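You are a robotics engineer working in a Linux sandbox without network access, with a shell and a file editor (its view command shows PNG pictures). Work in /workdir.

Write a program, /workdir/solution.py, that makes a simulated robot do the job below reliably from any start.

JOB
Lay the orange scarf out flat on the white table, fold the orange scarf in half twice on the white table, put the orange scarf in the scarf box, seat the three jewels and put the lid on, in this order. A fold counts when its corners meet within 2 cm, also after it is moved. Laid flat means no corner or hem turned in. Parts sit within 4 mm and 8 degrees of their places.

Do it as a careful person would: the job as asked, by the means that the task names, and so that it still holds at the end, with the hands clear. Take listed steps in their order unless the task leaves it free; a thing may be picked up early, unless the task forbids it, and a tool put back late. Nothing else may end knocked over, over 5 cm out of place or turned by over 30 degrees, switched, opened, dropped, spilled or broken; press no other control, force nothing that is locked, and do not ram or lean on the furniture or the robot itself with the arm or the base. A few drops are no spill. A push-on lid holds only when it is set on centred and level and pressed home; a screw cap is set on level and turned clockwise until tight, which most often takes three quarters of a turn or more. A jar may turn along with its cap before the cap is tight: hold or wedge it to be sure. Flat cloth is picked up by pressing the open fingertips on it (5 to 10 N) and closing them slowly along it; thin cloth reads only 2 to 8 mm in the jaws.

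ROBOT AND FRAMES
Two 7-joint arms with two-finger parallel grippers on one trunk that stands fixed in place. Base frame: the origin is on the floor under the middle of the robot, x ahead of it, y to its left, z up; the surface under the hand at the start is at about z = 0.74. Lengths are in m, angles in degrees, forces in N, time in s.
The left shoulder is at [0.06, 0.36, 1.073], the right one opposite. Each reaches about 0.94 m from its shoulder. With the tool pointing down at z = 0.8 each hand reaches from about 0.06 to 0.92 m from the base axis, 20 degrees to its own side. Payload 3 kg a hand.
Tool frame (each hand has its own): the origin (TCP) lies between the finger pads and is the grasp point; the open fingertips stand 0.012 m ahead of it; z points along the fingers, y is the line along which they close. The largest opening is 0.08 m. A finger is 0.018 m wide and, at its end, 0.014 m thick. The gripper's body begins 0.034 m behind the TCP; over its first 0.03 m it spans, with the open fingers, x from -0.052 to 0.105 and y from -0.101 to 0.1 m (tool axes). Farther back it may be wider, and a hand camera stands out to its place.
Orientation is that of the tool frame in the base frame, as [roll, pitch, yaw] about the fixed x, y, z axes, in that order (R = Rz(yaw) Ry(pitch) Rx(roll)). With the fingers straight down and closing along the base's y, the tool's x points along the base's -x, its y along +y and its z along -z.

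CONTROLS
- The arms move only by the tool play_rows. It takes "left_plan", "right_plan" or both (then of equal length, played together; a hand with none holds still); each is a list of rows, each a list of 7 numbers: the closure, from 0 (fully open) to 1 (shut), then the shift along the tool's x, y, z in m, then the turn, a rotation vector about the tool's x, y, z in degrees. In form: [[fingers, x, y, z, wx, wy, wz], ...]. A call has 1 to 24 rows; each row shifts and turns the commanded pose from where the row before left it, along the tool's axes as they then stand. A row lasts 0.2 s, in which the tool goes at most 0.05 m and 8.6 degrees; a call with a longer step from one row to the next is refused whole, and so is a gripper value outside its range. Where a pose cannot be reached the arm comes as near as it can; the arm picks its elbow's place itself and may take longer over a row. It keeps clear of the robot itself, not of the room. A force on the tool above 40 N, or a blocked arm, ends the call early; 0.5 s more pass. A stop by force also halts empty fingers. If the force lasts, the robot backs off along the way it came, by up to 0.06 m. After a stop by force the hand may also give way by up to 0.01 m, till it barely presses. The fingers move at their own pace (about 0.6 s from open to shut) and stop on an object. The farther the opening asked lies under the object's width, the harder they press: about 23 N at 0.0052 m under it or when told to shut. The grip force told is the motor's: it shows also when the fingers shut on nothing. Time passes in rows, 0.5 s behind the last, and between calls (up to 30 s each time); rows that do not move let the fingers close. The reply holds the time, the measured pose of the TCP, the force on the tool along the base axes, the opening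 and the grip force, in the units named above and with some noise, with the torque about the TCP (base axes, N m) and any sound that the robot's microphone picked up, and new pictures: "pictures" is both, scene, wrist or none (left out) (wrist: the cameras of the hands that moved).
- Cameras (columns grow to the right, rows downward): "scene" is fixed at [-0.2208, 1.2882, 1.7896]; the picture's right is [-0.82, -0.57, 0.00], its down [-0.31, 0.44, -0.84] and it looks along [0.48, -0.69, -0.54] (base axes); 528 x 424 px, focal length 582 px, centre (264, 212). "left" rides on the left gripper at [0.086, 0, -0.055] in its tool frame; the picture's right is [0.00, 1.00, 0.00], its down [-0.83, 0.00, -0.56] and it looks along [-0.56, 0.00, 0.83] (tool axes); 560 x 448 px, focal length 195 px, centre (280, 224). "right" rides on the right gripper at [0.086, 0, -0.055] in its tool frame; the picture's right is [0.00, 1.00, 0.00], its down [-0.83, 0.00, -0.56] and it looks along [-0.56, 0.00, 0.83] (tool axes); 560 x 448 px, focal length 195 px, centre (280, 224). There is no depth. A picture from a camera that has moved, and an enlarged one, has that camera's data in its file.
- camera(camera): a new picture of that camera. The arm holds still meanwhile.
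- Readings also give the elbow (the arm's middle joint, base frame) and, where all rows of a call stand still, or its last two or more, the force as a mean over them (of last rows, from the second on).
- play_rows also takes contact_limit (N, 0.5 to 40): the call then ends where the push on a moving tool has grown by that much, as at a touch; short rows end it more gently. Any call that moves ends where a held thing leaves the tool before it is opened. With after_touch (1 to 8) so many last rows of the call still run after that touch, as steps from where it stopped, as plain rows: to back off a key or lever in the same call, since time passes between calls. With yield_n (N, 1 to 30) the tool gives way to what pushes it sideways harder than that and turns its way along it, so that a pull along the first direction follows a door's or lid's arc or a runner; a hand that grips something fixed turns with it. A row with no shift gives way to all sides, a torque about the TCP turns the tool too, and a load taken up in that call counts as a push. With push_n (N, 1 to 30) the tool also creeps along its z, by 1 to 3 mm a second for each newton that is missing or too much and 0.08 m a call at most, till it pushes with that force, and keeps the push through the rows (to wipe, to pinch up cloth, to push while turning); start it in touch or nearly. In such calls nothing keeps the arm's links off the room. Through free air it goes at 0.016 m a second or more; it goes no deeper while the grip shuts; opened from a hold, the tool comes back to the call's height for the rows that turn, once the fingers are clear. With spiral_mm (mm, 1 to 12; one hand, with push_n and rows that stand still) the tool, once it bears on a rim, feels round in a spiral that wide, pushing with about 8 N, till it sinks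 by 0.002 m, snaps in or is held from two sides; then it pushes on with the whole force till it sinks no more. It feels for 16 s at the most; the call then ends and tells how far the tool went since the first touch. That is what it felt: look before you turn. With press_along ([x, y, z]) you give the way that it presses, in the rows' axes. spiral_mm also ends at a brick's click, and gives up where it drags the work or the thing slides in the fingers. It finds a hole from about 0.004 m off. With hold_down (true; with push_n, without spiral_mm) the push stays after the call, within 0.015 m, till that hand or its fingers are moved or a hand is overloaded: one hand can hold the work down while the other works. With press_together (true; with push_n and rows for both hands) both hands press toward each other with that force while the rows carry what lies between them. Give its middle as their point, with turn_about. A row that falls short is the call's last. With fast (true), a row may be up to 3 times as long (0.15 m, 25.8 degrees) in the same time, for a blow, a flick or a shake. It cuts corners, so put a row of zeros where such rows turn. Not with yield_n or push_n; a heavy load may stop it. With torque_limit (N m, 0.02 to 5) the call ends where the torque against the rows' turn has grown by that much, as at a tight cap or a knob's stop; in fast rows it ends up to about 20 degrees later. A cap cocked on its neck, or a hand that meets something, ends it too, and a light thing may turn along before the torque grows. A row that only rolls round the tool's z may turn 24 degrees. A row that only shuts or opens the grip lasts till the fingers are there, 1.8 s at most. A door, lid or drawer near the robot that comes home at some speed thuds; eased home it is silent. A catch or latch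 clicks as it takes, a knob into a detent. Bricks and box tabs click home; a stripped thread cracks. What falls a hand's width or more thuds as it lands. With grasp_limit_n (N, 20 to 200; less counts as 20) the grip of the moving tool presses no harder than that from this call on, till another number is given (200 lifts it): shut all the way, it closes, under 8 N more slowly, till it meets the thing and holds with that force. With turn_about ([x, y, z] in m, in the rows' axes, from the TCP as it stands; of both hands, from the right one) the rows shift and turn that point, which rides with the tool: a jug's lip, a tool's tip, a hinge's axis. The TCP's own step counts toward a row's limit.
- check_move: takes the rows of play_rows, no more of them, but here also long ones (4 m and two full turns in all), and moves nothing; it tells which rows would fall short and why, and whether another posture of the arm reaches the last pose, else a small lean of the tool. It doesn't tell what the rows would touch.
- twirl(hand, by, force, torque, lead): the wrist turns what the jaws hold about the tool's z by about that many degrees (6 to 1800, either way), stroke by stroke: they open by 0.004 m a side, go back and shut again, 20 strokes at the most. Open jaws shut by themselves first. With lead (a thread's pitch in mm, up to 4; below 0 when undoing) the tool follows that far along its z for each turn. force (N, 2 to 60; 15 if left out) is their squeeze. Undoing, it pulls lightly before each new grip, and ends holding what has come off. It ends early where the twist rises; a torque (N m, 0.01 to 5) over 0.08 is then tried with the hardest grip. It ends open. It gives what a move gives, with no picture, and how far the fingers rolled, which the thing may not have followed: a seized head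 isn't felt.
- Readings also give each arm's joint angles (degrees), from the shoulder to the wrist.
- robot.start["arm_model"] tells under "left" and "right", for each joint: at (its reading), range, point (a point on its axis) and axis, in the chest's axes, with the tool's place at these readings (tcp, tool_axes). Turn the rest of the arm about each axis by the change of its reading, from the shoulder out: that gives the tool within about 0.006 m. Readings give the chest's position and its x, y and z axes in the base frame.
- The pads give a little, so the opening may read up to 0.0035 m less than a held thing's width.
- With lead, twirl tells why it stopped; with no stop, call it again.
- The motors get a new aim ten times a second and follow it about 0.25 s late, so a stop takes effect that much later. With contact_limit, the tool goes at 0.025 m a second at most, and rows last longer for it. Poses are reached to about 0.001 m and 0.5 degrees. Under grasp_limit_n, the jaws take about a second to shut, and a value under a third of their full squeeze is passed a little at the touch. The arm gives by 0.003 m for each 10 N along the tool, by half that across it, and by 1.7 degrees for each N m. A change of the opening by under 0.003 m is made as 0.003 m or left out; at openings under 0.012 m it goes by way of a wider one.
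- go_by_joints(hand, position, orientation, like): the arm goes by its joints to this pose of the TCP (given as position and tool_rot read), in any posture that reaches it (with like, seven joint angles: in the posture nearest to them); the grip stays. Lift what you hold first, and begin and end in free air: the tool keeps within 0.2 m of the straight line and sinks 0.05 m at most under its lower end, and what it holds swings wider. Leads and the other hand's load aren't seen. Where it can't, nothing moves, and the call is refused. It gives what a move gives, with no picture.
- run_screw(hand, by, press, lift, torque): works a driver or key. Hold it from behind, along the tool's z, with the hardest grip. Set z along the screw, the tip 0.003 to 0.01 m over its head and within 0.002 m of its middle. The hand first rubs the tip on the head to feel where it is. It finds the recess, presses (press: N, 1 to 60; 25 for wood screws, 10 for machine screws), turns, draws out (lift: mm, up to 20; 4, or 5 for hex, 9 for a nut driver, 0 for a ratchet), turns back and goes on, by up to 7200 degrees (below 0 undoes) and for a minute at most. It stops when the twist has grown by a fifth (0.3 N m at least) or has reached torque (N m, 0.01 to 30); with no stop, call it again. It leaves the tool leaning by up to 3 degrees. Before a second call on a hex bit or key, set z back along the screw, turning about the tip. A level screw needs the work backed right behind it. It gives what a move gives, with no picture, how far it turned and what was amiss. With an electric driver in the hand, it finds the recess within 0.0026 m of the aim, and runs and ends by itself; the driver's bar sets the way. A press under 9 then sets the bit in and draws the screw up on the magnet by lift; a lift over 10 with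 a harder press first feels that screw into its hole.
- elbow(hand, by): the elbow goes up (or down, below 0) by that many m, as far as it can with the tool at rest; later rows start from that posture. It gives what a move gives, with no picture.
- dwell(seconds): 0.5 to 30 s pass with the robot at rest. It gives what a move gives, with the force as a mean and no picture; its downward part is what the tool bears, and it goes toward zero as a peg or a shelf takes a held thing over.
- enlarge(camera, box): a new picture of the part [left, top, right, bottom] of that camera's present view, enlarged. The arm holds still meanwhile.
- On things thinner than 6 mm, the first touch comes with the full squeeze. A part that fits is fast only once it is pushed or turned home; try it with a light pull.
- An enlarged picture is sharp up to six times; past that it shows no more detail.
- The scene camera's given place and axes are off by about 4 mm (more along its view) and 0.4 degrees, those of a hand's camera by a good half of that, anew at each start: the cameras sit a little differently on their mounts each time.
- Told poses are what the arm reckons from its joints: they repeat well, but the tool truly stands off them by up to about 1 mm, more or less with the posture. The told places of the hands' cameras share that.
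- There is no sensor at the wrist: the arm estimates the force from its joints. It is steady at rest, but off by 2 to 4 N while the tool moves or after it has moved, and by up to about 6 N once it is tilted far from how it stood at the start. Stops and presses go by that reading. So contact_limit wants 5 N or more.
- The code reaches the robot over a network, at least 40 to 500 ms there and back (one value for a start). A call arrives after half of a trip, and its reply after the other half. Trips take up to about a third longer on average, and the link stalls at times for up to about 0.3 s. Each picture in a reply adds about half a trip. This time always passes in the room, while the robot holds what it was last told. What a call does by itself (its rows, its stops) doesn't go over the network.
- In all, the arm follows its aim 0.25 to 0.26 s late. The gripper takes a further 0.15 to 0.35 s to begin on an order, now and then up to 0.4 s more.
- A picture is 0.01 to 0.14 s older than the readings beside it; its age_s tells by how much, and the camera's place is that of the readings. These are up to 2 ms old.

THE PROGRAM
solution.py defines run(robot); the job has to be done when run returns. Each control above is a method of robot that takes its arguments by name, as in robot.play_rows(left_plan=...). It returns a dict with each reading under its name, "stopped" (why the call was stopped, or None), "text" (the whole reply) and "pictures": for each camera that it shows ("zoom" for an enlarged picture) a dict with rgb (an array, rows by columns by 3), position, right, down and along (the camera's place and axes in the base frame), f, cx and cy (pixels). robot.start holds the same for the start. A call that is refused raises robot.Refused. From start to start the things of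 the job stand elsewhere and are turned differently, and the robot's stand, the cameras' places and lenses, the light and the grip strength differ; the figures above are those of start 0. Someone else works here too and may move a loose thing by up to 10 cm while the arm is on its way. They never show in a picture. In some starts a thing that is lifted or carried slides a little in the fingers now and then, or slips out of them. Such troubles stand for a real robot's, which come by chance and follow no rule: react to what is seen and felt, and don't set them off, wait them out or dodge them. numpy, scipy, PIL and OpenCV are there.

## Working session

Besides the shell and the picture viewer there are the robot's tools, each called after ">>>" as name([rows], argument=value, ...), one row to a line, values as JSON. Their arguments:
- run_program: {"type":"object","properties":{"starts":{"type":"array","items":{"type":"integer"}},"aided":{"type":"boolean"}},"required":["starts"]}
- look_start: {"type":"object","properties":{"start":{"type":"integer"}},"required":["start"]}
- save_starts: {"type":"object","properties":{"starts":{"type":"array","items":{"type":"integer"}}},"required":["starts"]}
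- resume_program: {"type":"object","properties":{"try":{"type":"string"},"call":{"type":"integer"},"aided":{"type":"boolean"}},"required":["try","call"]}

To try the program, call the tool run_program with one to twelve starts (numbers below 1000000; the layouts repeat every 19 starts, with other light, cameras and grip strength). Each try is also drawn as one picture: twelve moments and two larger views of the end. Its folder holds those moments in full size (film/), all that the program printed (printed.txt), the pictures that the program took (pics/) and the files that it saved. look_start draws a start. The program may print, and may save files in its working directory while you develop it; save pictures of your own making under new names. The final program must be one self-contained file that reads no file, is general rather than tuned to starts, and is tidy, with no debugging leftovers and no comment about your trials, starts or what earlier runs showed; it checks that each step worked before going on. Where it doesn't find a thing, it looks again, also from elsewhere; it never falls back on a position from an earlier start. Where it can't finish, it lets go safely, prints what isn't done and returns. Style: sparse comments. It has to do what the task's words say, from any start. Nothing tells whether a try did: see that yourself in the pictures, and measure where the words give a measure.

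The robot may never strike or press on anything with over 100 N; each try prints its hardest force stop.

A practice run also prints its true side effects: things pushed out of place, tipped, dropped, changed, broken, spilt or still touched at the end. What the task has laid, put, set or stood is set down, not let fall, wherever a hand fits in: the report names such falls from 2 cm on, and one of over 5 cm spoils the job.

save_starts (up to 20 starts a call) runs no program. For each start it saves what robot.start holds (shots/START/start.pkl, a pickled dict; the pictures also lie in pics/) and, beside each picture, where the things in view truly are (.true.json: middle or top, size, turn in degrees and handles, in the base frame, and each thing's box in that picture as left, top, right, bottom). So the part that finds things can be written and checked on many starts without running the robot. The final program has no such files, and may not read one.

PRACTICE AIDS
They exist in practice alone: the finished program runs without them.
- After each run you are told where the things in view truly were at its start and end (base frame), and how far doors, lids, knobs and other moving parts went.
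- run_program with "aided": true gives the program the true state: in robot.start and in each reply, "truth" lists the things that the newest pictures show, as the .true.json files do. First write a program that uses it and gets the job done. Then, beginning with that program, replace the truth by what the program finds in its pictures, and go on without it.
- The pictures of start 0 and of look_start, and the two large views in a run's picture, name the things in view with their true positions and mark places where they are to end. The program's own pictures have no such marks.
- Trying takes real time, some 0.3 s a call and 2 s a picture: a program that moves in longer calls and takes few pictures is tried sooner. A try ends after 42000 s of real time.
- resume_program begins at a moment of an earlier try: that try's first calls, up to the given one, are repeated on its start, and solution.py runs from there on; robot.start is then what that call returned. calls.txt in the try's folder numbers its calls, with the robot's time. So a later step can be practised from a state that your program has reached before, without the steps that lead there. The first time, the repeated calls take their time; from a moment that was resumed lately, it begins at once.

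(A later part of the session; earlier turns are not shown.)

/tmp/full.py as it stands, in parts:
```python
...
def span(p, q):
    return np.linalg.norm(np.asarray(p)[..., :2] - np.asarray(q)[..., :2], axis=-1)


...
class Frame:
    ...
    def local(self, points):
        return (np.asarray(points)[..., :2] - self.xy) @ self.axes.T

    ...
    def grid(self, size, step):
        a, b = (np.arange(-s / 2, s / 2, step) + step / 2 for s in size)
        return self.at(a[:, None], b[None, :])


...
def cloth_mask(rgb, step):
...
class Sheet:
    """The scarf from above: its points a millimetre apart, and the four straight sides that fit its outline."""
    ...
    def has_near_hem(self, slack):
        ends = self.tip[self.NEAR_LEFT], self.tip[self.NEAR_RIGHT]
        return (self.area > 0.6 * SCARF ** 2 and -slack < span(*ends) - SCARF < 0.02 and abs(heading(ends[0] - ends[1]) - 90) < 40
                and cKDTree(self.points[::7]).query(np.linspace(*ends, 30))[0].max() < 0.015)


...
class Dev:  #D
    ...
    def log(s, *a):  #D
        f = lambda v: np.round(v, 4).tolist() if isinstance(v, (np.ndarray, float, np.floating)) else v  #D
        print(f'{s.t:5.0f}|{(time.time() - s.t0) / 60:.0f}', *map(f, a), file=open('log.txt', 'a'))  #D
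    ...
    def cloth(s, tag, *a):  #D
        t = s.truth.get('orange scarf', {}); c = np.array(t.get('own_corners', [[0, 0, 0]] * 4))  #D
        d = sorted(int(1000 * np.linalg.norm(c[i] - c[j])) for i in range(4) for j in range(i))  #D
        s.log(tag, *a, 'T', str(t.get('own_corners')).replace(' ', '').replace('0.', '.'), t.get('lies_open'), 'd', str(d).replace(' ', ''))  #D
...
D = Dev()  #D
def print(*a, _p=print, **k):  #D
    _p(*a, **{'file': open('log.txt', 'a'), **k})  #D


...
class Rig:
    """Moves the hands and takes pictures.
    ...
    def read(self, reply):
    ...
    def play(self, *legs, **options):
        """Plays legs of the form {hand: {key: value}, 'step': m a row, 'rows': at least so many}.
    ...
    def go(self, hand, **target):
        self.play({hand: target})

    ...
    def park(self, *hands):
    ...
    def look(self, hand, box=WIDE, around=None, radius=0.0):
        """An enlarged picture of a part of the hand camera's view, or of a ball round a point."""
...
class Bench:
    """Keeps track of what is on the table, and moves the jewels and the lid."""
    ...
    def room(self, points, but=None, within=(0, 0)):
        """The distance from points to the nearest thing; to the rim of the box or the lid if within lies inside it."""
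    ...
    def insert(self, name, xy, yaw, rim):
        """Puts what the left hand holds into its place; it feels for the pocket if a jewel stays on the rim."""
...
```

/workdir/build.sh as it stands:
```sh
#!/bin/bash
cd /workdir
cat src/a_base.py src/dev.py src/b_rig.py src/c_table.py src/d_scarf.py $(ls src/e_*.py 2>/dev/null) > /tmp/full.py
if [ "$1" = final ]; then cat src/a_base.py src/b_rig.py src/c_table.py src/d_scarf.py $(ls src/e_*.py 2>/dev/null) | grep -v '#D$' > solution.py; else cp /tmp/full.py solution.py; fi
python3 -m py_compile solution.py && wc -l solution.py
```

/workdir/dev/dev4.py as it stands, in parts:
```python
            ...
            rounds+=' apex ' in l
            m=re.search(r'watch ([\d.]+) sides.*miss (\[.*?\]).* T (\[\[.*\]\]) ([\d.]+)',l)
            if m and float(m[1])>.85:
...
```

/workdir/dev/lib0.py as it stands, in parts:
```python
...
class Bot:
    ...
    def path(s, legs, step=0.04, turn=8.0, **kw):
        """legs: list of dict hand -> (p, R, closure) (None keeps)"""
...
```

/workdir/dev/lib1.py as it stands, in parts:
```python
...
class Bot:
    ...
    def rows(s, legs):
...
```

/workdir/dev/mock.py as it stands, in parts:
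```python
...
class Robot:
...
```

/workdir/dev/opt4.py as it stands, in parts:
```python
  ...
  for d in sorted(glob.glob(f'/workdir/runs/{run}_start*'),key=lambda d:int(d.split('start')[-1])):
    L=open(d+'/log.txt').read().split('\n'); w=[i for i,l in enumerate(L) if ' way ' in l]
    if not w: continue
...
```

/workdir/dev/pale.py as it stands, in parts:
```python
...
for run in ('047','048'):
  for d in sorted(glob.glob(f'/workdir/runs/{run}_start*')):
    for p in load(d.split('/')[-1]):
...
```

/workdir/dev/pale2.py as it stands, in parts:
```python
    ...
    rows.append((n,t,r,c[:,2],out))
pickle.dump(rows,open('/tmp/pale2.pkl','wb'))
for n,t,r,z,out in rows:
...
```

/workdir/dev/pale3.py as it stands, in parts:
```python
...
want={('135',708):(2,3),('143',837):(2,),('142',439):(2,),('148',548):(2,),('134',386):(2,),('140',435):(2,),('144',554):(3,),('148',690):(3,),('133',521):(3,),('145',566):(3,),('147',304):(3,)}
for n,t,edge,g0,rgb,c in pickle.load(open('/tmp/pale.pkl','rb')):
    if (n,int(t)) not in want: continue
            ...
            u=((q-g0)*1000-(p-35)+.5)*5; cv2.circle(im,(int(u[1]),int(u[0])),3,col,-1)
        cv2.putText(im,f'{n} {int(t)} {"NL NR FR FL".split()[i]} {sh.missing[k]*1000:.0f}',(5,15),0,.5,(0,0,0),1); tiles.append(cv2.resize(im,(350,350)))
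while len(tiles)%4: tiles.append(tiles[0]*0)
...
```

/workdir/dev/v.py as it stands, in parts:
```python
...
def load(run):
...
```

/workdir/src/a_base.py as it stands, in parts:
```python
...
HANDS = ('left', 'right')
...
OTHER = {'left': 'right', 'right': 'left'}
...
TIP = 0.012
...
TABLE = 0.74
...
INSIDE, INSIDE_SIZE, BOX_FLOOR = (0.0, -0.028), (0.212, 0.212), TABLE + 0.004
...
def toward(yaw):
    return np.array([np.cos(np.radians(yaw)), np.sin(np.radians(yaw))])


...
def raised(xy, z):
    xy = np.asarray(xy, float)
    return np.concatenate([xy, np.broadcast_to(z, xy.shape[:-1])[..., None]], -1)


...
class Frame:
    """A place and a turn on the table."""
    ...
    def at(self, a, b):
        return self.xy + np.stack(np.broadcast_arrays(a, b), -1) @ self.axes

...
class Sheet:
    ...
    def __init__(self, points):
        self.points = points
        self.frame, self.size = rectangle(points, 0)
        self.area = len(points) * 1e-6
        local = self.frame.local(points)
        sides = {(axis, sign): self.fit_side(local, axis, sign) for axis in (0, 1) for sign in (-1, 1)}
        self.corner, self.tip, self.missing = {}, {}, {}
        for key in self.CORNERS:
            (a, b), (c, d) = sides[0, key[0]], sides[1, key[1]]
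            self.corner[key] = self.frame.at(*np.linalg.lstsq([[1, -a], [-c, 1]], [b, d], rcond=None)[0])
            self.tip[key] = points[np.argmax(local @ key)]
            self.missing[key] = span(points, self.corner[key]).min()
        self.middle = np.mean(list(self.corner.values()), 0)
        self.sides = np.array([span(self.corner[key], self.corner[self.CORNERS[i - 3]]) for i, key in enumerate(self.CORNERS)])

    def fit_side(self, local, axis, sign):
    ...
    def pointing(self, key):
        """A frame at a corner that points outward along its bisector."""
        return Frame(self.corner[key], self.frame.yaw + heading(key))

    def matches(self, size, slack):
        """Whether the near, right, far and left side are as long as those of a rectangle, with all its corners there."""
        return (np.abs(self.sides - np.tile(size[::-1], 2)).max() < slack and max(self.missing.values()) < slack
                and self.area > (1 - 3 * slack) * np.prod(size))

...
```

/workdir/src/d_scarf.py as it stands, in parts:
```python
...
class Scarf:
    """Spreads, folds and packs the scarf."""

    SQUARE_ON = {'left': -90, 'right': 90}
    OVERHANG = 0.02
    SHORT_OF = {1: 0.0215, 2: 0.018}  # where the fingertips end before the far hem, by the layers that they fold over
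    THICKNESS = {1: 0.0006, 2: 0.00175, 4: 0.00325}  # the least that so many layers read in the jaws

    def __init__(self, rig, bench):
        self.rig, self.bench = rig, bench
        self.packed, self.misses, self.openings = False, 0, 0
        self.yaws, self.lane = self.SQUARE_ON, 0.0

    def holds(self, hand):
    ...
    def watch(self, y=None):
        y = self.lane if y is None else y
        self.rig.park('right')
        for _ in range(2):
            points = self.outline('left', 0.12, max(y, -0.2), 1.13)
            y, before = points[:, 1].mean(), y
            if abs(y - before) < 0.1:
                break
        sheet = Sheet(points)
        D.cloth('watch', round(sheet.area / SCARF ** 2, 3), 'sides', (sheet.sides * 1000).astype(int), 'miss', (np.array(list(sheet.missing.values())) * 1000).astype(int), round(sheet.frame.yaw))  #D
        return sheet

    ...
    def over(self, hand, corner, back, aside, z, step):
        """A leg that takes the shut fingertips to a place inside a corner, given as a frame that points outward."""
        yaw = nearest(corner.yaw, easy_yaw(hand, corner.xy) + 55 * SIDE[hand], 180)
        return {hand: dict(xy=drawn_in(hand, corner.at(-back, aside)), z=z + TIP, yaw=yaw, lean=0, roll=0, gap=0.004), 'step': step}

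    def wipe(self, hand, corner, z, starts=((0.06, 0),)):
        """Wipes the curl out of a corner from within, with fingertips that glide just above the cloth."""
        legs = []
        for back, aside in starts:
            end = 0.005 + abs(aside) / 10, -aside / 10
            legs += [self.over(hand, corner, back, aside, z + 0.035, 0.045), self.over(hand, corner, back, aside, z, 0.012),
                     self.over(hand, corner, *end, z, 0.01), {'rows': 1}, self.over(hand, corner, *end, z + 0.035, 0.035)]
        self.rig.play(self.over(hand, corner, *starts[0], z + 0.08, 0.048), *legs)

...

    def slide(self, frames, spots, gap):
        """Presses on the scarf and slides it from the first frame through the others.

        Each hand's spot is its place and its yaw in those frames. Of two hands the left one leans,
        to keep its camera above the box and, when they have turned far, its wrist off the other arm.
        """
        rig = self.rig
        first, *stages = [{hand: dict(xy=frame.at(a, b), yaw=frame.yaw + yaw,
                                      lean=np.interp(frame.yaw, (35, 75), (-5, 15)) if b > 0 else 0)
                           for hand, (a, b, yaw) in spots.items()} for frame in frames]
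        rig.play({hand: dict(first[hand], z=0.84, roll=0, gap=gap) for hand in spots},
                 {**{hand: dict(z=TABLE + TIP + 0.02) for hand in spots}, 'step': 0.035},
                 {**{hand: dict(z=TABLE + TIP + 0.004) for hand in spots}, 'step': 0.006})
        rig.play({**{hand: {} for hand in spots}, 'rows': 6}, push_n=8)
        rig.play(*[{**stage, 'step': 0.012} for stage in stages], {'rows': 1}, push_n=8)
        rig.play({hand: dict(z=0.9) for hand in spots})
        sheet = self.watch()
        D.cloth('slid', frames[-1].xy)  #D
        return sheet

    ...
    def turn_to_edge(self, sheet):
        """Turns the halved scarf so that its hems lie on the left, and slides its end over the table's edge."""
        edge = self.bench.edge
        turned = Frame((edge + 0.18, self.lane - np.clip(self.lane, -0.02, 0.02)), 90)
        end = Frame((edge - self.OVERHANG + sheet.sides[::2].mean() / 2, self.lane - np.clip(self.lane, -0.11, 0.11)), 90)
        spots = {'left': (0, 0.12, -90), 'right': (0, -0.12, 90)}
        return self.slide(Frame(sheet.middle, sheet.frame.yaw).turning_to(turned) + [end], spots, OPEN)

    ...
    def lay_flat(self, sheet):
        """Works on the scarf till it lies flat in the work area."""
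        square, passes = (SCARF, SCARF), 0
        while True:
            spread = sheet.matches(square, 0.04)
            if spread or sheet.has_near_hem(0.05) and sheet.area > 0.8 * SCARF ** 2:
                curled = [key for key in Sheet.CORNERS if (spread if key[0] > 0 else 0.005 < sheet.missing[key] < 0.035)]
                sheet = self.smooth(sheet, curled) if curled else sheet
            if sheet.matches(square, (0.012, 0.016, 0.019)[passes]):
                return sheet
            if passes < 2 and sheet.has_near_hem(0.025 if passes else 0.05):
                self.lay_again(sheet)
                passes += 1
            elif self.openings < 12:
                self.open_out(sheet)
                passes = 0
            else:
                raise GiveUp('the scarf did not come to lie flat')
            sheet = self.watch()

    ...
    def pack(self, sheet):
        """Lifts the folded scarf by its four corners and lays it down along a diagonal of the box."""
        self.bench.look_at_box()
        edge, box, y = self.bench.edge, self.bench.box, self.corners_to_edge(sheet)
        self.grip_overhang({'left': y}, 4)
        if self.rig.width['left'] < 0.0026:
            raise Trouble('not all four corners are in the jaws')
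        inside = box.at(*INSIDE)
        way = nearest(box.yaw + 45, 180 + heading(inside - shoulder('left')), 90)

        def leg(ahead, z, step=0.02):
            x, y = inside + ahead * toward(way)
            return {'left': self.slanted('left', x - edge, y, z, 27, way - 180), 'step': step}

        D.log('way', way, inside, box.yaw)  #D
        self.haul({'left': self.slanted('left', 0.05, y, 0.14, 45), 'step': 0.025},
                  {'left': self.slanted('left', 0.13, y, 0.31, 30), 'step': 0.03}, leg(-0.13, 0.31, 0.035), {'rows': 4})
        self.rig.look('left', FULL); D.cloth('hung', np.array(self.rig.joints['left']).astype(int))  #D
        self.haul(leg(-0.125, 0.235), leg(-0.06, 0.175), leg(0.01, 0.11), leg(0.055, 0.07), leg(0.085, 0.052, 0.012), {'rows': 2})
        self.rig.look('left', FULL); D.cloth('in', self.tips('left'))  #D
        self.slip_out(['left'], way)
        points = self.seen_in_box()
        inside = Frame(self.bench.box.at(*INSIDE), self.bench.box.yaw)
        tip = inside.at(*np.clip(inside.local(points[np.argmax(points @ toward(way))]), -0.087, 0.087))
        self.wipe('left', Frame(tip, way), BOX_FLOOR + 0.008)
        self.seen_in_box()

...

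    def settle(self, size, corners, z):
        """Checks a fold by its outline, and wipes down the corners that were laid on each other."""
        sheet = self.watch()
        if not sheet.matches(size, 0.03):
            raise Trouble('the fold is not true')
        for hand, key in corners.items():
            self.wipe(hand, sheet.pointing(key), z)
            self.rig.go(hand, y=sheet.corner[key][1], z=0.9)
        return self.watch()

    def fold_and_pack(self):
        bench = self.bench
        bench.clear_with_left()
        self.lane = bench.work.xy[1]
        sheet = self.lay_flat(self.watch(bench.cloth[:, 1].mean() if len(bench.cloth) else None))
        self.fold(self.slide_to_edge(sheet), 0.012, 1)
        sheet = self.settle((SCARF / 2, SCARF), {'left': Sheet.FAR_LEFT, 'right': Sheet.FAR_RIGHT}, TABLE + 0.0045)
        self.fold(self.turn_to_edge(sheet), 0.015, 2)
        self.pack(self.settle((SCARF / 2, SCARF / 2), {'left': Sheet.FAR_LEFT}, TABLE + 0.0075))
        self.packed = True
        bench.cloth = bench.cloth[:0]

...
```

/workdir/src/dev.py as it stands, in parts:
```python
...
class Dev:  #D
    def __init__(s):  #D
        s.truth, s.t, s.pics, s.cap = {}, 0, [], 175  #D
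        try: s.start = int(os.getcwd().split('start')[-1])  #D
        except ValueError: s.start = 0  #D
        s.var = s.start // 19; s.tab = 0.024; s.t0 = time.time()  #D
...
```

View /workdir/pics/a.png

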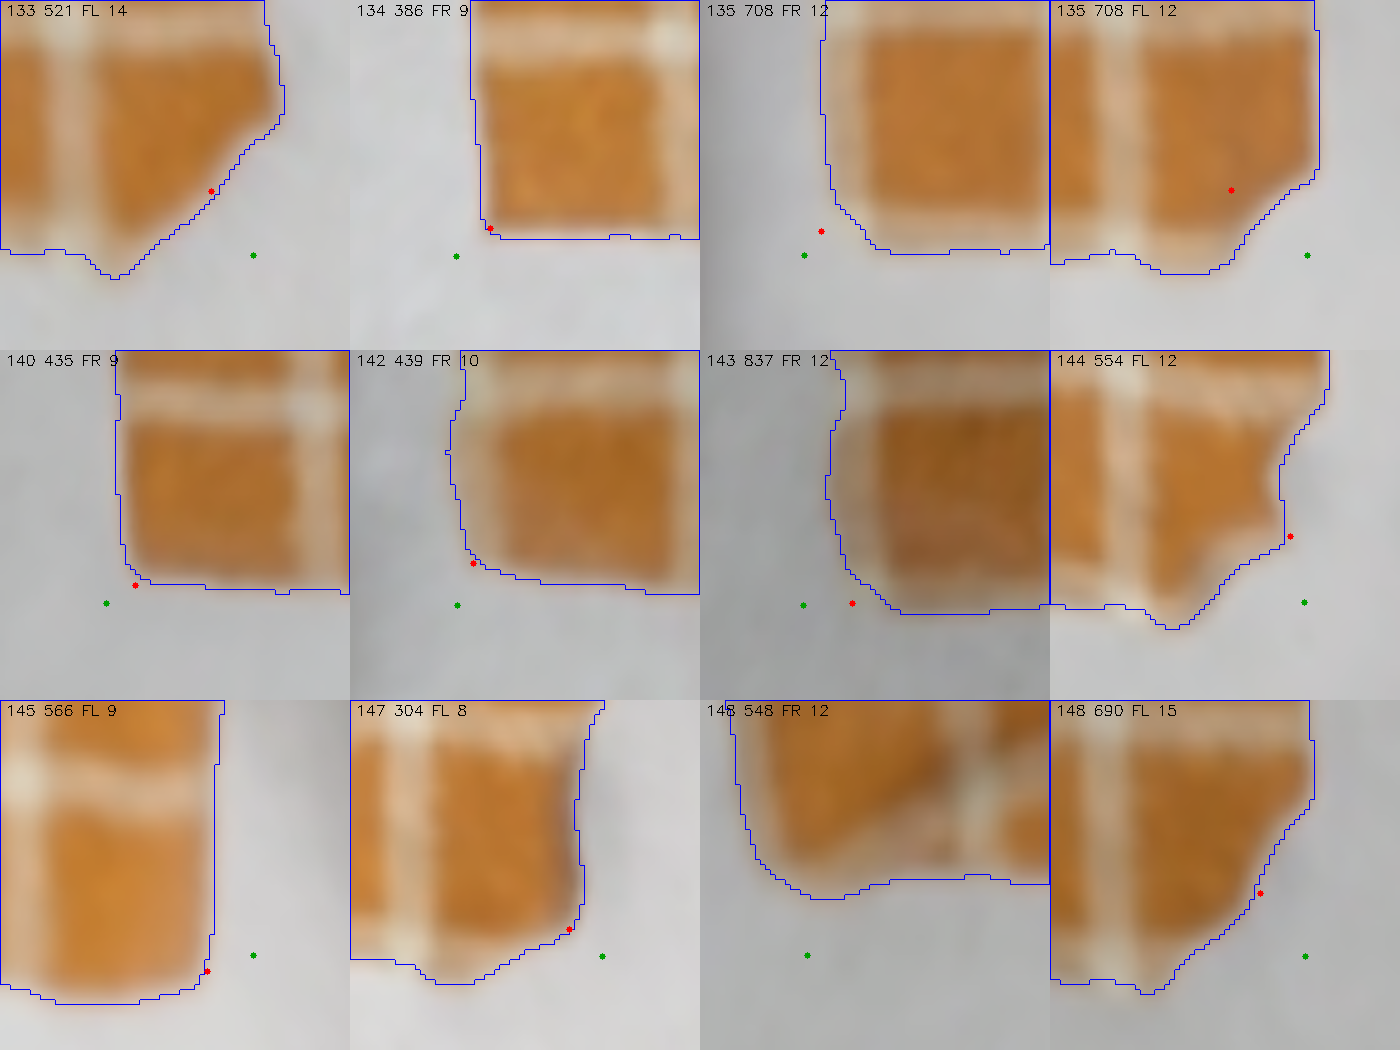

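```bash
cd /workdir; cat > dev/pale4.py <<'EOF'
import sys,pickle; sys.path[:0]=['/workdir']
import numpy as np, solution as S
K=np.array(S.Sheet.CORNERS); R=pickle.load(open('/tmp/pale2.pkl','rb')); rows=[]
for (n,t,edge,g0,rgb,c),(_,_,r,z,_) in zip(pickle.load(open('/tmp/pale.pkl','rb')),R):
    rgb=rgb.astype(np.float32); grid=g0+np.stack(np.mgrid[:rgb.shape[0],:rgb.shape[1]],-1)*.001
    sh=S.Sheet(grid[S.cloth_mask(rgb,.001)]); loc=sh.frame.local(sh.points)
    for i,k in enumerate(S.Sheet.CORNERS):
        b=[]
        for rad in (.04,.05):
            near=(loc*k)[S.span(sh.points,sh.tip[k])<rad]; b.append((near.max(0).sum()-near.sum(1).max())/2**.5*1000)
        rows.append((b[0],b[1],sh.missing[k]*1000,n,int(t),'NL NR FR FL'.split()[i],r[i].round().astype(int).tolist(),round((z[i]-.74)*1e3),round(np.abs(sh.sides-.35).max()*1e3)))
for x in sorted(rows,reverse=True)[:52]: print('%.0f %.0f m%.0f'%x[:3],*x[3:])
EOF
python3 dev/pale4.py | paste - - 
```

```text
38 41 m37 139 1264 FR [-56, -62] 1 7	38 41 m38 139 1137 FR [-57, -56] 1 7
27 30 m30 139 1330 FR [-59, -48] 1 6	27 30 m30 139 1204 FR [-56, -48] 1 3
26 30 m31 139 1083 FR [-58, -55] 1 2	21 21 m14 133 521 FL [-9, -11] 1 4
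21 21 m15 148 690 FL [-10, -9] 1 5	21 22 m19 131 387 NR [-20, -43] 17 8
18 18 m12 144 554 FL [-16, -1] 1 8	18 18 m21 148 548 FL [-16, -19] 1 19
17 17 m14 148 616 FL [-9, -7] 1 4	17 17 m13 133 446 FL [-6, -18] 2 5
17 18 m17 135 650 FL [-12, -29] 0 5	16 16 m12 142 1213 FR [-23, -25] 16 13
16 19 m17 138 734 FL [-11, -18] 7 4	14 14 m12 135 708 FL [-13, -14] 1 7
13 16 m13 144 494 FL [-10, -10] 2 4	13 13 m10 133 1227 FL [-13, -13] 8 4
12 12 m10 132 364 FL [-14, -16] 8 4	11 12 m9 133 446 NR [-11, -14] 8 5
11 11 m14 142 767 NL [-20, -1] 6 41	11 13 m15 145 498 FL [2, -16] 1 6
11 11 m7 146 454 FL [0, -7] 5 3	10 13 m8 147 304 FL [0, -5] 1 4
10 13 m12 148 548 FR [0, 0] 1 19	9 9 m12 143 837 FR [-1, 0] 1 16
9 9 m9 148 548 NR [-95, 73] 18 19	9 9 m10 142 439 FR [0, -1] 1 11
9 13 m7 142 767 FL [0, -60] 1 41	9 9 m12 135 708 FR [1, 1] 1 7
8 8 m8 143 893 FR [3, 0] 1 10	8 8 m5 127 319 FL [-1, -7] 3 4
8 9 m13 135 650 FR [1, 4] 1 5	8 10 m8 133 1227 FR [-3, -1] 2 4
8 8 m4 144 554 FR [1, -4] 1 8	8 8 m5 150 445 NL [1, 1] 1 6
8 8 m2 131 387 FL [-1, -2] 5 8	8 8 m5 148 616 FR [0, 0] 1 4
8 8 m4 133 1284 FL [-7, -3] 4 4	8 8 m3 133 1302 FL [0, -4] 4 7
8 8 m5 148 690 FR [0, 1] 1 5	8 8 m7 147 359 FR [2, 5] 3 6
7 8 m7 127 375 FR [1, 1] 1 3	7 8 m7 143 910 FR [5, 1] 1 6
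7 7 m9 144 494 FR [2, 0] 1 4	7 7 m6 149 482 NL [2, 6] 1 6
7 7 m7 146 513 FR [6, 2] 1 6	7 8 m5 147 304 FR [9, 0] 3 4
7 7 m7 150 356 NL [0, 1] 1 7	7 7 m3 140 435 NL [2, 1] 1 6
7 7 m6 139 1083 FL [1, 0] 1 2	7 7 m7 149 552 NL [5, 3] 1 5
```

```bash
cd /workdir; cat > dev/seq.py <<'EOF'
# seq.py runs: O = opening, then the states seen (area%, missing corners); w = wiped, L = laid again, F = first fold
import sys,re,glob
for run in sys.argv[1].split(','):
  for d in sorted(glob.glob(f'/workdir/runs/{run}_start*'),key=lambda d:int(d.split('start')[-1])):
    L=open(d+'/log.txt').read().split('\n'); out=[]
    for i,l in enumerate(L):
        w=l.split()
        if len(w)<2: continue
        if w[1]=='tip': out.append('\n   O')
        elif w[1]=='watch' and not (i+1<len(L) and ' slid ' in L[i+1]) and float(w[2])>.4 and (not out or out[-1]!='F'):
            m=eval(re.search(r'miss (\[.*?\])',l)[1]); s=eval(re.search(r'sides (\[.*?\])',l)[1]); out.append('%d(%s|%d)'%(float(w[2])*100,','.join(map(str,m)),max(abs(x-350) for x in s)))
        elif w[1]=='wiped' and out[-1]!='w': out.append('w')
        elif w[1]=='hung' and out[-1]!='F': out.append('L')
        elif w[1]=='top' and out[-1]!='F': out.append('F')
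        elif w[1]=='TROUBLE': out.append('!')
    print(d[-3:],' '.join(out).replace('\n   ','/ '))
EOF
python3 dev/seq.py 047,048
```

```text
127 / O 91(6,15,0,9|64) w 92(6,14,4,9|58) L 100(0,3,6,4|4) w 101(0,1,7,0|2) F
128 / O 87(10,9,0,16|87) w 87(10,7,1,23|87) L 101(0,2,6,2|2) w 102(0,2,6,0|3) F !
129 / O ! / O 41(5,53,22,0|161) / O 79(20,11,0,15|81) L 97(0,2,4,3|14) w 97(1,2,4,1|11) F ! / O 84(12,9,0,15|102) w 85(11,9,0,16|100) L 101(0,0,6,2|3) w 101(0,1,6,0|5) F ! / O !
130 / O ! / O ! / O ! / O ! / O 69(32,10,0,12|119) / O 77(19,20,0,18|158) / O 45(23,1109,7,4|1214) / O 81(9,7,0,4|79)
131 / O 43(24,0,10,0|201) / O 74(33,9,0,4|113) L 99(1,19,3,2|9) w 101(3,0,1,0|6) F
132 ! / O 82(16,8,0,22|110) w 83(15,11,0,22|110) L 100(1,3,5,10|4) w 99(4,2,0,0|15) F ! / O ! / O 49(16,13,2,8|180) / O 44(19,18,8,19|215) / O 77(6,4,43,11|86) / O 46(14,6,38,7|240)
133 / O 72(41,10,2,21|115) / O 77(11,13,0,30|111) L 99(0,8,5,12|6) w 101(0,5,2,14|4) F ! / O ! / O 79(22,8,0,6|136) / O 81(15,14,0,27|117) w 81(13,8,0,25|120) L 99(2,1,6,10|5) w 100(1,1,6,3|5) F
134 / O 87(13,5,0,8|91) w 87(13,5,0,9|92) L 101(3,1,9,0|6) w 102(4,2,8,0|6) F !
135 ! / O ! / O 75(27,17,0,21|151) / O 83(16,9,3,24|90) / O 91(2,6,2,32|60) w 91(3,5,0,31|62) L 101(0,1,11,18|3) w 101(0,1,11,11|6) F !
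136 / O 90(14,4,4,21|65) w 90(14,3,9,20|62) L 99(3,0,8,2|12) w 99(4,0,8,1|9) F
137 / O ! / O ! / O ! / O ! / O 74(15,0,37,13|119) / O 70(14,8,0,0|135) / O 82(20,21,13,30|90) w 88(4,8,12,30|68) L 100(0,0,3,7|8) w 100(0,0,3,6|8) F
138 / O 81(14,11,0,10|92) / O 41(59,2,23,0|147) / O / O 50(9,3,19,49|178) / O 89(8,13,0,21|68) w 90(7,5,0,23|69) L 101(2,3,0,17|3) w 102(0,2,1,1|4) F !
139 / O 79(22,13,0,17|132) L 88(0,0,10,5|52) L 90(0,1,10,3|50) / O 79(11,4,0,9|84) / O 82(8,13,8,0|70) / O 72(7,1,5,23|131) / O ! / O 89(16,9,0,9|82) w 90(8,8,0,9|82) L ! 100(4,3,31,5|2) w 100(4,3,38,3|6) L 101(3,2,29,4|3) w 99(1,4,36,1|7) L 101(3,3,31,3|6) w
140 / O ! / O 89(10,5,0,5|77) w 89(5,3,0,8|79) L 100(2,2,7,2|7) w 100(2,1,9,0|7) F ! !
141 / O 57(49,0,26,25|166) / O 90(3,11,0,9|65) w 91(4,5,0,9|70) L 102(0,1,5,1|3) w 97(2,3,0,0|25) L 102(0,1,0,0|2) w 101(0,1,0,0|2) F
142 / O 71(8,4,0,1|104) / O 86(9,4,6,13|85) w 87(0,0,23,12|76) L 99(0,0,9,3|12) w 82(1,24,4,0|84) L 91(0,2,1,2|35) w 79(0,1,0,0|70) / O 95(14,7,0,6|42) w 82(0,5,19,11|71) / O 71(12,1,17,25|147) / O 94(11,7,3,3|33) w 85(6,0,5,1|65) L 98(0,0,11,3|14) w 82(3,26,5,0|84)
143 / O 84(14,6,0,15|75) w 92(7,3,3,16|45) L 94(3,0,5,4|44) / O 70(4,1,11,12|156) / O 72(5,6,0,6|110) / O 49(2,8,0,35|208) / O 72(5,0,0,33|155) L 98(0,2,11,4|16) w 99(0,2,8,1|10) F ! !
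144 / O 55(12,0,0,31|201) / O 84(8,19,0,13|102) w 85(6,8,0,16|106) L 101(0,0,9,12|4) w 100(0,5,4,11|10) F
145 / O 72(10,25,12,0|99) / O 85(15,16,0,20|104) ! 85(15,15,0,20|104) w 86(11,11,0,18|87) L 100(5,3,6,14|6) w 101(4,4,4,8|7) F !
146 / O 83(3,1,26,11|65) / O 85(9,8,0,31|101) w 85(6,5,0,30|104) L 100(0,1,6,6|4) w 102(0,2,6,1|6) F
147 ! / O 89(18,13,0,11|48) w 91(17,11,0,12|44) L 101(1,1,5,9|4) w 102(0,2,6,1|6) F !
148 / O 41(10,29,0,0|196) / O 42(4,63,12,0|183) / O 92(2,21,11,27|40) w 98(2,9,11,21|20) L 101(1,6,4,14|3) w 101(0,6,4,15|4) F !
149 ! / O 76(10,3,0,1|95) / O 89(16,5,0,13|76) w 90(16,4,0,14|76) L 101(5,2,2,7|6) w 102(7,1,1,3|5) F
150 / O 91(15,22,0,4|74) w 91(14,23,2,3|67) L 100(7,5,3,0|8) w 102(5,5,2,0|5) F
```

```bash
cd /workdir; python3 - <<'EOF'
import re
p='src/d_scarf.py'; s=open(p).read()
def rep(a,b,n=1):
    global s
    assert s.count(a)==n,(a,s.count(a)); s=s.replace(a,b)
a=s.index('    def wipe(self'); b=s.index('    def slide(self')
s=s[:a]+'''    def touch(self, corners, floor=TABLE):
        """Presses the fingertips lightly on the cloth, well inside these corners; tells at what heights they touch."""
        def leg(z, step):
            return {key: value for hand, corner in corners.items() for key, value in self.over(hand, corner, 0.11, 0, z, step).items()}

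        self.rig.play(leg(floor + 0.1, 0.048), leg(floor + 0.009, 0.025))
        self.rig.play({**{hand: {} for hand in corners}, 'rows': 7}, push_n=6)
        D.log('touch', {hand: round((self.rig.pose[hand][2] - TIP - floor) * 1000, 1) for hand in corners}, [D.last.get(hand + '_contact_force', [0] * 3)[2] for hand in corners])  #D
        return {hand: self.rig.pose[hand][2] - TIP for hand in corners}

    def wipe(self, hand, corners, layers, starts=((0.06, 0),), floor=TABLE):
        """Wipes the curl out of a hand's corner from within, with fingertips that glide just above the cloth.

        If the other hand has a corner too, it holds the scarf down there.
        """
        corner = corners[hand]
        strokes = [((back, aside), (0.005 + abs(aside) / 10, -aside / 10)) for back, aside in starts]
        strokes = [stroke for stroke in strokes
                   if self.bench.room(corner.at(*(np.linspace(*stroke, 12) * (-1, 1)).T), 'scarf', corner.at(-0.11, 0)).min() > 0.028]
        if not strokes:
            return
        z = self.touch(corners, floor)[hand] + 0.001 + 0.0007 * layers
        self.rig.go(hand, z=z + TIP + 0.035)
        legs = []
        for start, end in strokes:
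            legs += [self.over(hand, corner, *start, z + 0.035, 0.045), self.over(hand, corner, *start, z, 0.012),
                     self.over(hand, corner, *end, z, 0.01), {'rows': 1}, self.over(hand, corner, *end, z + 0.035, 0.035)]
        self.rig.play(*legs)
        D.log('wiped', hand, len(strokes), D.last.get(OTHER[hand] + '_contact_force'))  #D
        self.rig.play({hand: dict(z=floor + 0.11) for hand in corners})

    def smooth(self, sheet, keys):
        """Wipes these corners of the spread scarf."""
        self.rig.park('right')
        for pair in ((Sheet.NEAR_LEFT, Sheet.FAR_RIGHT), (Sheet.FAR_LEFT, Sheet.NEAR_RIGHT)):
            corners = {hand: sheet.pointing(key) for hand, key in zip(HANDS, pair)}
            for hand, key in zip(HANDS, pair):
                if key in keys:
                    self.wipe(hand, corners, 1, ((0.07, 0), (0.088, 0.068), (0.088, -0.068)))
            self.rig.park('right')
        return self.watch()

    def unroll(self, sheet, key):
        """Presses down a corner whose tip is curled under, with a stroke inward that tips it over the right way."""
        hand, corner, blunt = 'left' if key[1] > 0 else 'right', sheet.pointing(key), sheet.missing[key]
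        if self.bench.room(corner.at(-blunt, 0), 'scarf') > 0.028:
            self.rig.park(OTHER[hand])
            self.rig.play(self.over(hand, corner, blunt, 0, TABLE + 0.1, 0.048), self.over(hand, corner, blunt, 0, TABLE + 0.02, 0.02),
                          self.over(hand, corner, blunt + 0.008, 0, TABLE + 0.012, 0.004),
                          self.over(hand, corner, blunt + 0.02, 0, TABLE + 0.004, 0.004))
            self.rig.play({hand: {}, 'rows': 8}, push_n=8)
            self.rig.go(hand, z=TABLE + 0.11)
            self.rig.look(hand, around=raised(corner.xy, TABLE), radius=0.06); D.cloth('unrolled', key)  #D

'''+s[b:]
rep('''        first, *stages = [{hand: dict(xy=frame.at(a, b), yaw=frame.yaw + yaw,
                                      lean=np.interp(frame.yaw, (35, 75), (-5, 15)) if b > 0 else 0)
                           for hand, (a, b, yaw) in spots.items()} for frame in frames]
''','''
        def pose(frame, a, b, yaw):
            lean = np.interp(frame.yaw, (35, 75), (-5, 15)) if b > 0 else 0
            return dict(xy=frame.at(a, b) - TIP * np.sin(np.radians(lean)) * toward(frame.yaw + yaw), yaw=frame.yaw + yaw, lean=lean)

        first, *stages = [{hand: pose(frame, *spot) for hand, spot in spots.items()} for frame in frames]
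''')
rep("edge - self.OVERHANG + sheet.sides[::2].mean() / 2","edge - self.OVERHANG - 0.003 + sheet.sides[::2].mean() / 2")
rep("{1: 0.0215, 2: 0.018}","{1: 0.0205, 2: 0.021}")
rep('''            if sheet.matches(square, (0.012, 0.016, 0.019)[passes]):
                return sheet
''','''            curled = [key for key in Sheet.CORNERS if sheet.blunt[key] > 0.012]
            if curled and sheet.matches(square, 0.022):
                for key in curled:
                    self.unroll(sheet, key)
                sheet = self.smooth(self.watch(), curled)
            if sheet.matches(square, 0.016) and max(sheet.blunt.values()) < (0.012 if self.openings < 6 else 0.02):
                return sheet
''')
rep("-0.087, 0.087))","-0.083, 0.083))")
rep("self.wipe('left', Frame(tip, way), BOX_FLOOR + 0.008)","self.wipe('left', {'left': Frame(tip, way)}, 4, floor=BOX_FLOOR)")
rep("def settle(self, size, corners, z):","def settle(self, size, corners, layers):")
rep('''            self.wipe(hand, sheet.pointing(key), z)
''','''            self.wipe(hand, {hand: sheet.pointing(key)}, layers)
''')
rep("TABLE + 0.0045)","2)"); rep("TABLE + 0.0075))","4))")
rep("(np.array(list(sheet.missing.values())) * 1000).astype(int), round(sheet.frame.yaw))","(np.array(list(sheet.missing.values())) * 1000).astype(int), round(sheet.frame.yaw), 'bl', *(np.array(list(sheet.blunt.values())) * 1000).astype(int))")
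open(p,'w').write(s)
p='src/a_base.py'; s=open(p).read()
rep("self.corner, self.tip, self.missing = {}, {}, {}","self.corner, self.tip, self.missing, self.blunt = {}, {}, {}, {}")
rep('''            self.missing[key] = span(points, self.corner[key]).min()
''','''            self.missing[key] = span(points, self.corner[key]).min()
            near = local[span(points, self.tip[key]) < 0.04] * key
            self.blunt[key] = (near.max(0).sum() - near.sum(1).max()) / np.sqrt(2)
''')
open(p,'w').write(s)
EOF
./build.sh; cd /tmp/w; python3 /workdir/dev/mock.py $(seq 0 18) | cut -c1-200
```

```text
1606 solution.py
0 ok 0.421 -0.057 615 782 {'GAP grip_overhang': np.float64(0.024), 'GAP fold': np.float64(0.015)}
1 ok 0.371 0.031 610 778 {'GAP grip_overhang': np.float64(0.024), 'GAP fold': np.float64(0.015)}
2 ok 0.371 -0.016 586 782 {'GAP grip_overhang': np.float64(0.024), 'GAP fold': np.float64(0.015)}
3 ok 0.371 0.0 608 753 {'GAP grip_overhang': np.float64(0.024), 'GAP fold': np.float64(0.015)}
4 ok 0.371 -0.063 584 756 {'GAP grip_overhang': np.float64(0.024), 'GAP fold': np.float64(0.015)}
5 ok 0.421 -0.03 619 791 {'GAP grip_overhang': np.float64(0.024), 'GAP fold': np.float64(0.015)}
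6 ok 0.371 0.021 608 750 {'GAP grip_overhang': np.float64(0.024), 'GAP fold': np.float64(0.015)}
7 ok 0.421 -0.034 616 781 {'GAP grip_overhang': np.float64(0.024), 'GAP fold': np.float64(0.015)}
8 ok 0.421 0.068 600 773 {'GAP grip_overhang': np.float64(0.024), 'GAP fold': np.float64(0.015)}
9 ok 0.371 0.049 587 753 {'GAP grip_overhang': np.float64(0.024), 'GAP fold': np.float64(0.015)}
10 ok 0.371 0.025 568 741 {'GAP grip_overhang': np.float64(0.024), 'GAP fold': np.float64(0.015)}
11 ok 0.421 -0.061 611 776 {'GAP grip_overhang': np.float64(0.024), 'GAP fold': np.float64(0.015)}
12 ok 0.371 -0.138 628 765 {'GAP grip_overhang': np.float64(0.024), 'GAP fold': np.float64(0.015)}
13 ok 0.421 -0.006 592 766 {'GAP grip_overhang': np.float64(0.024), 'GAP fold': np.float64(0.015)}
14 ok 0.421 -0.021 587 762 {'GAP grip_overhang': np.float64(0.024), 'GAP fold': np.float64(0.015)}
15 ok 0.371 -0.012 614 776 {'GAP grip_overhang': np.float64(0.024), 'GAP fold': np.float64(0.015)}
16 ok 0.421 -0.095 616 786 {'GAP grip_overhang': np.float64(0.024), 'GAP fold': np.float64(0.015)}
17 ok 0.421 -0.119 611 784 {'GAP grip_overhang': np.float64(0.024), 'GAP fold': np.float64(0.015)}
18 ok 0.371 -0.078 606 753 {'GAP grip_overhang': np.float64(0.024), 'GAP fold': np.float64(0.015)}
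```

```bash
cd /workdir; python3 - <<'EOF'
p='src/d_scarf.py'; s=open(p).read()
def rep(a,b,n=1):
    global s
    assert s.count(a)==n,(a,s.count(a)); s=s.replace(a,b)
rep('''        self.rig.park('right')
        for pair in ((Sheet.NEAR_LEFT, Sheet.FAR_RIGHT), (Sheet.FAR_LEFT, Sheet.NEAR_RIGHT)):
''','''        for pair in ((Sheet.NEAR_LEFT, Sheet.FAR_RIGHT), (Sheet.FAR_LEFT, Sheet.NEAR_RIGHT)):
            self.rig.park('right')
''')
rep('''(0.088, -0.068)))
            self.rig.park('right')
''','''(0.088, -0.068)))
''')
rep('''            if sheet.matches(square, 0.016) and max(sheet.blunt.values()) < (0.012 if self.openings < 6 else 0.02):
                return sheet
            if passes < 2 and sheet.has_near_hem(0.025 if passes else 0.05):
''','''            pointed = max(sheet.blunt.values()) < (0.012 if self.openings < 6 else 0.02)
            if pointed and sheet.matches(square, 0.016):
                return sheet
            if passes < 1 + pointed and sheet.has_near_hem(0.025 if passes else 0.05):
''')
rep("self.openings < 12","self.openings < 15")
open(p,'w').write(s)
EOF
sed -i 's/\[\], 175  #D/[], 170  #D/' src/dev.py; ./build.sh; cd /tmp/w; python3 /workdir/dev/mock.py 0 1 12 | cut -c1-120; python3 - <<'EOF'
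import sys; sys.path.insert(0,'/workdir'); sys.argv=['x']
exec(open('/workdir/dev/mock.py').read())
ro=Robot(); rig=S.Rig(ro); b=S.Bench(rig); sc=S.Scarf(rig,b); F=S.Frame
b.box=F((.6,.5)); b.lid=F((.6,-.5)); b.edge=.421; rig.look=lambda *a,**k:None
p=F((.63,0)).grid((.35,.35),.001).reshape(-1,2); p=p[(p-(.63,0))@(1,1)<.325]; sh=S.Sheet(p); print(sh.blunt,sh.missing)
for k in S.Sheet.CORNERS: sc.unroll(sh,k); print(rig.pose['left'][:3].round(3),rig.pose['right'][:3].round(3))
print(ro.worst,ro.t)
EOF
cp -r /workdir/src /workdir/old/src_050
```

```text
1606 solution.py
0 ok 0.421 -0.057 615 782 {'GAP grip_overhang': np.float64(0.024), 'GAP fold': np.float64(0.015)}
1 ok 0.371 0.031 610 778 {'GAP grip_overhang': np.float64(0.024), 'GAP fold': np.float64(0.015)}
12 ok 0.371 -0.138 628 765 {'GAP grip_overhang': np.float64(0.024), 'GAP fold': np.float64(0.015)}
{(-1, 1): np.float64(0.0), (-1, -1): np.float64(0.0), (1, -1): np.float64(0.0), (1, 1): np.float64(0.017677669529663702)} {(-1, 1): np.float64(0.0), (-1, -1): np.float64(0.0), (1, -1): np.float64(0.0), (1, 1): np.float64(0.01769180601295415)}
[0.47 0.16 0.85] [ 0.36 -0.6   1.05]
[0.36 0.6  1.05] [ 0.47 -0.16  0.85]
[0.36 0.6  1.05] [ 0.79 -0.16  0.85]
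[0.778 0.148 0.85 ] [ 0.36 -0.6   1.05]
{} 48.40000000000009
```

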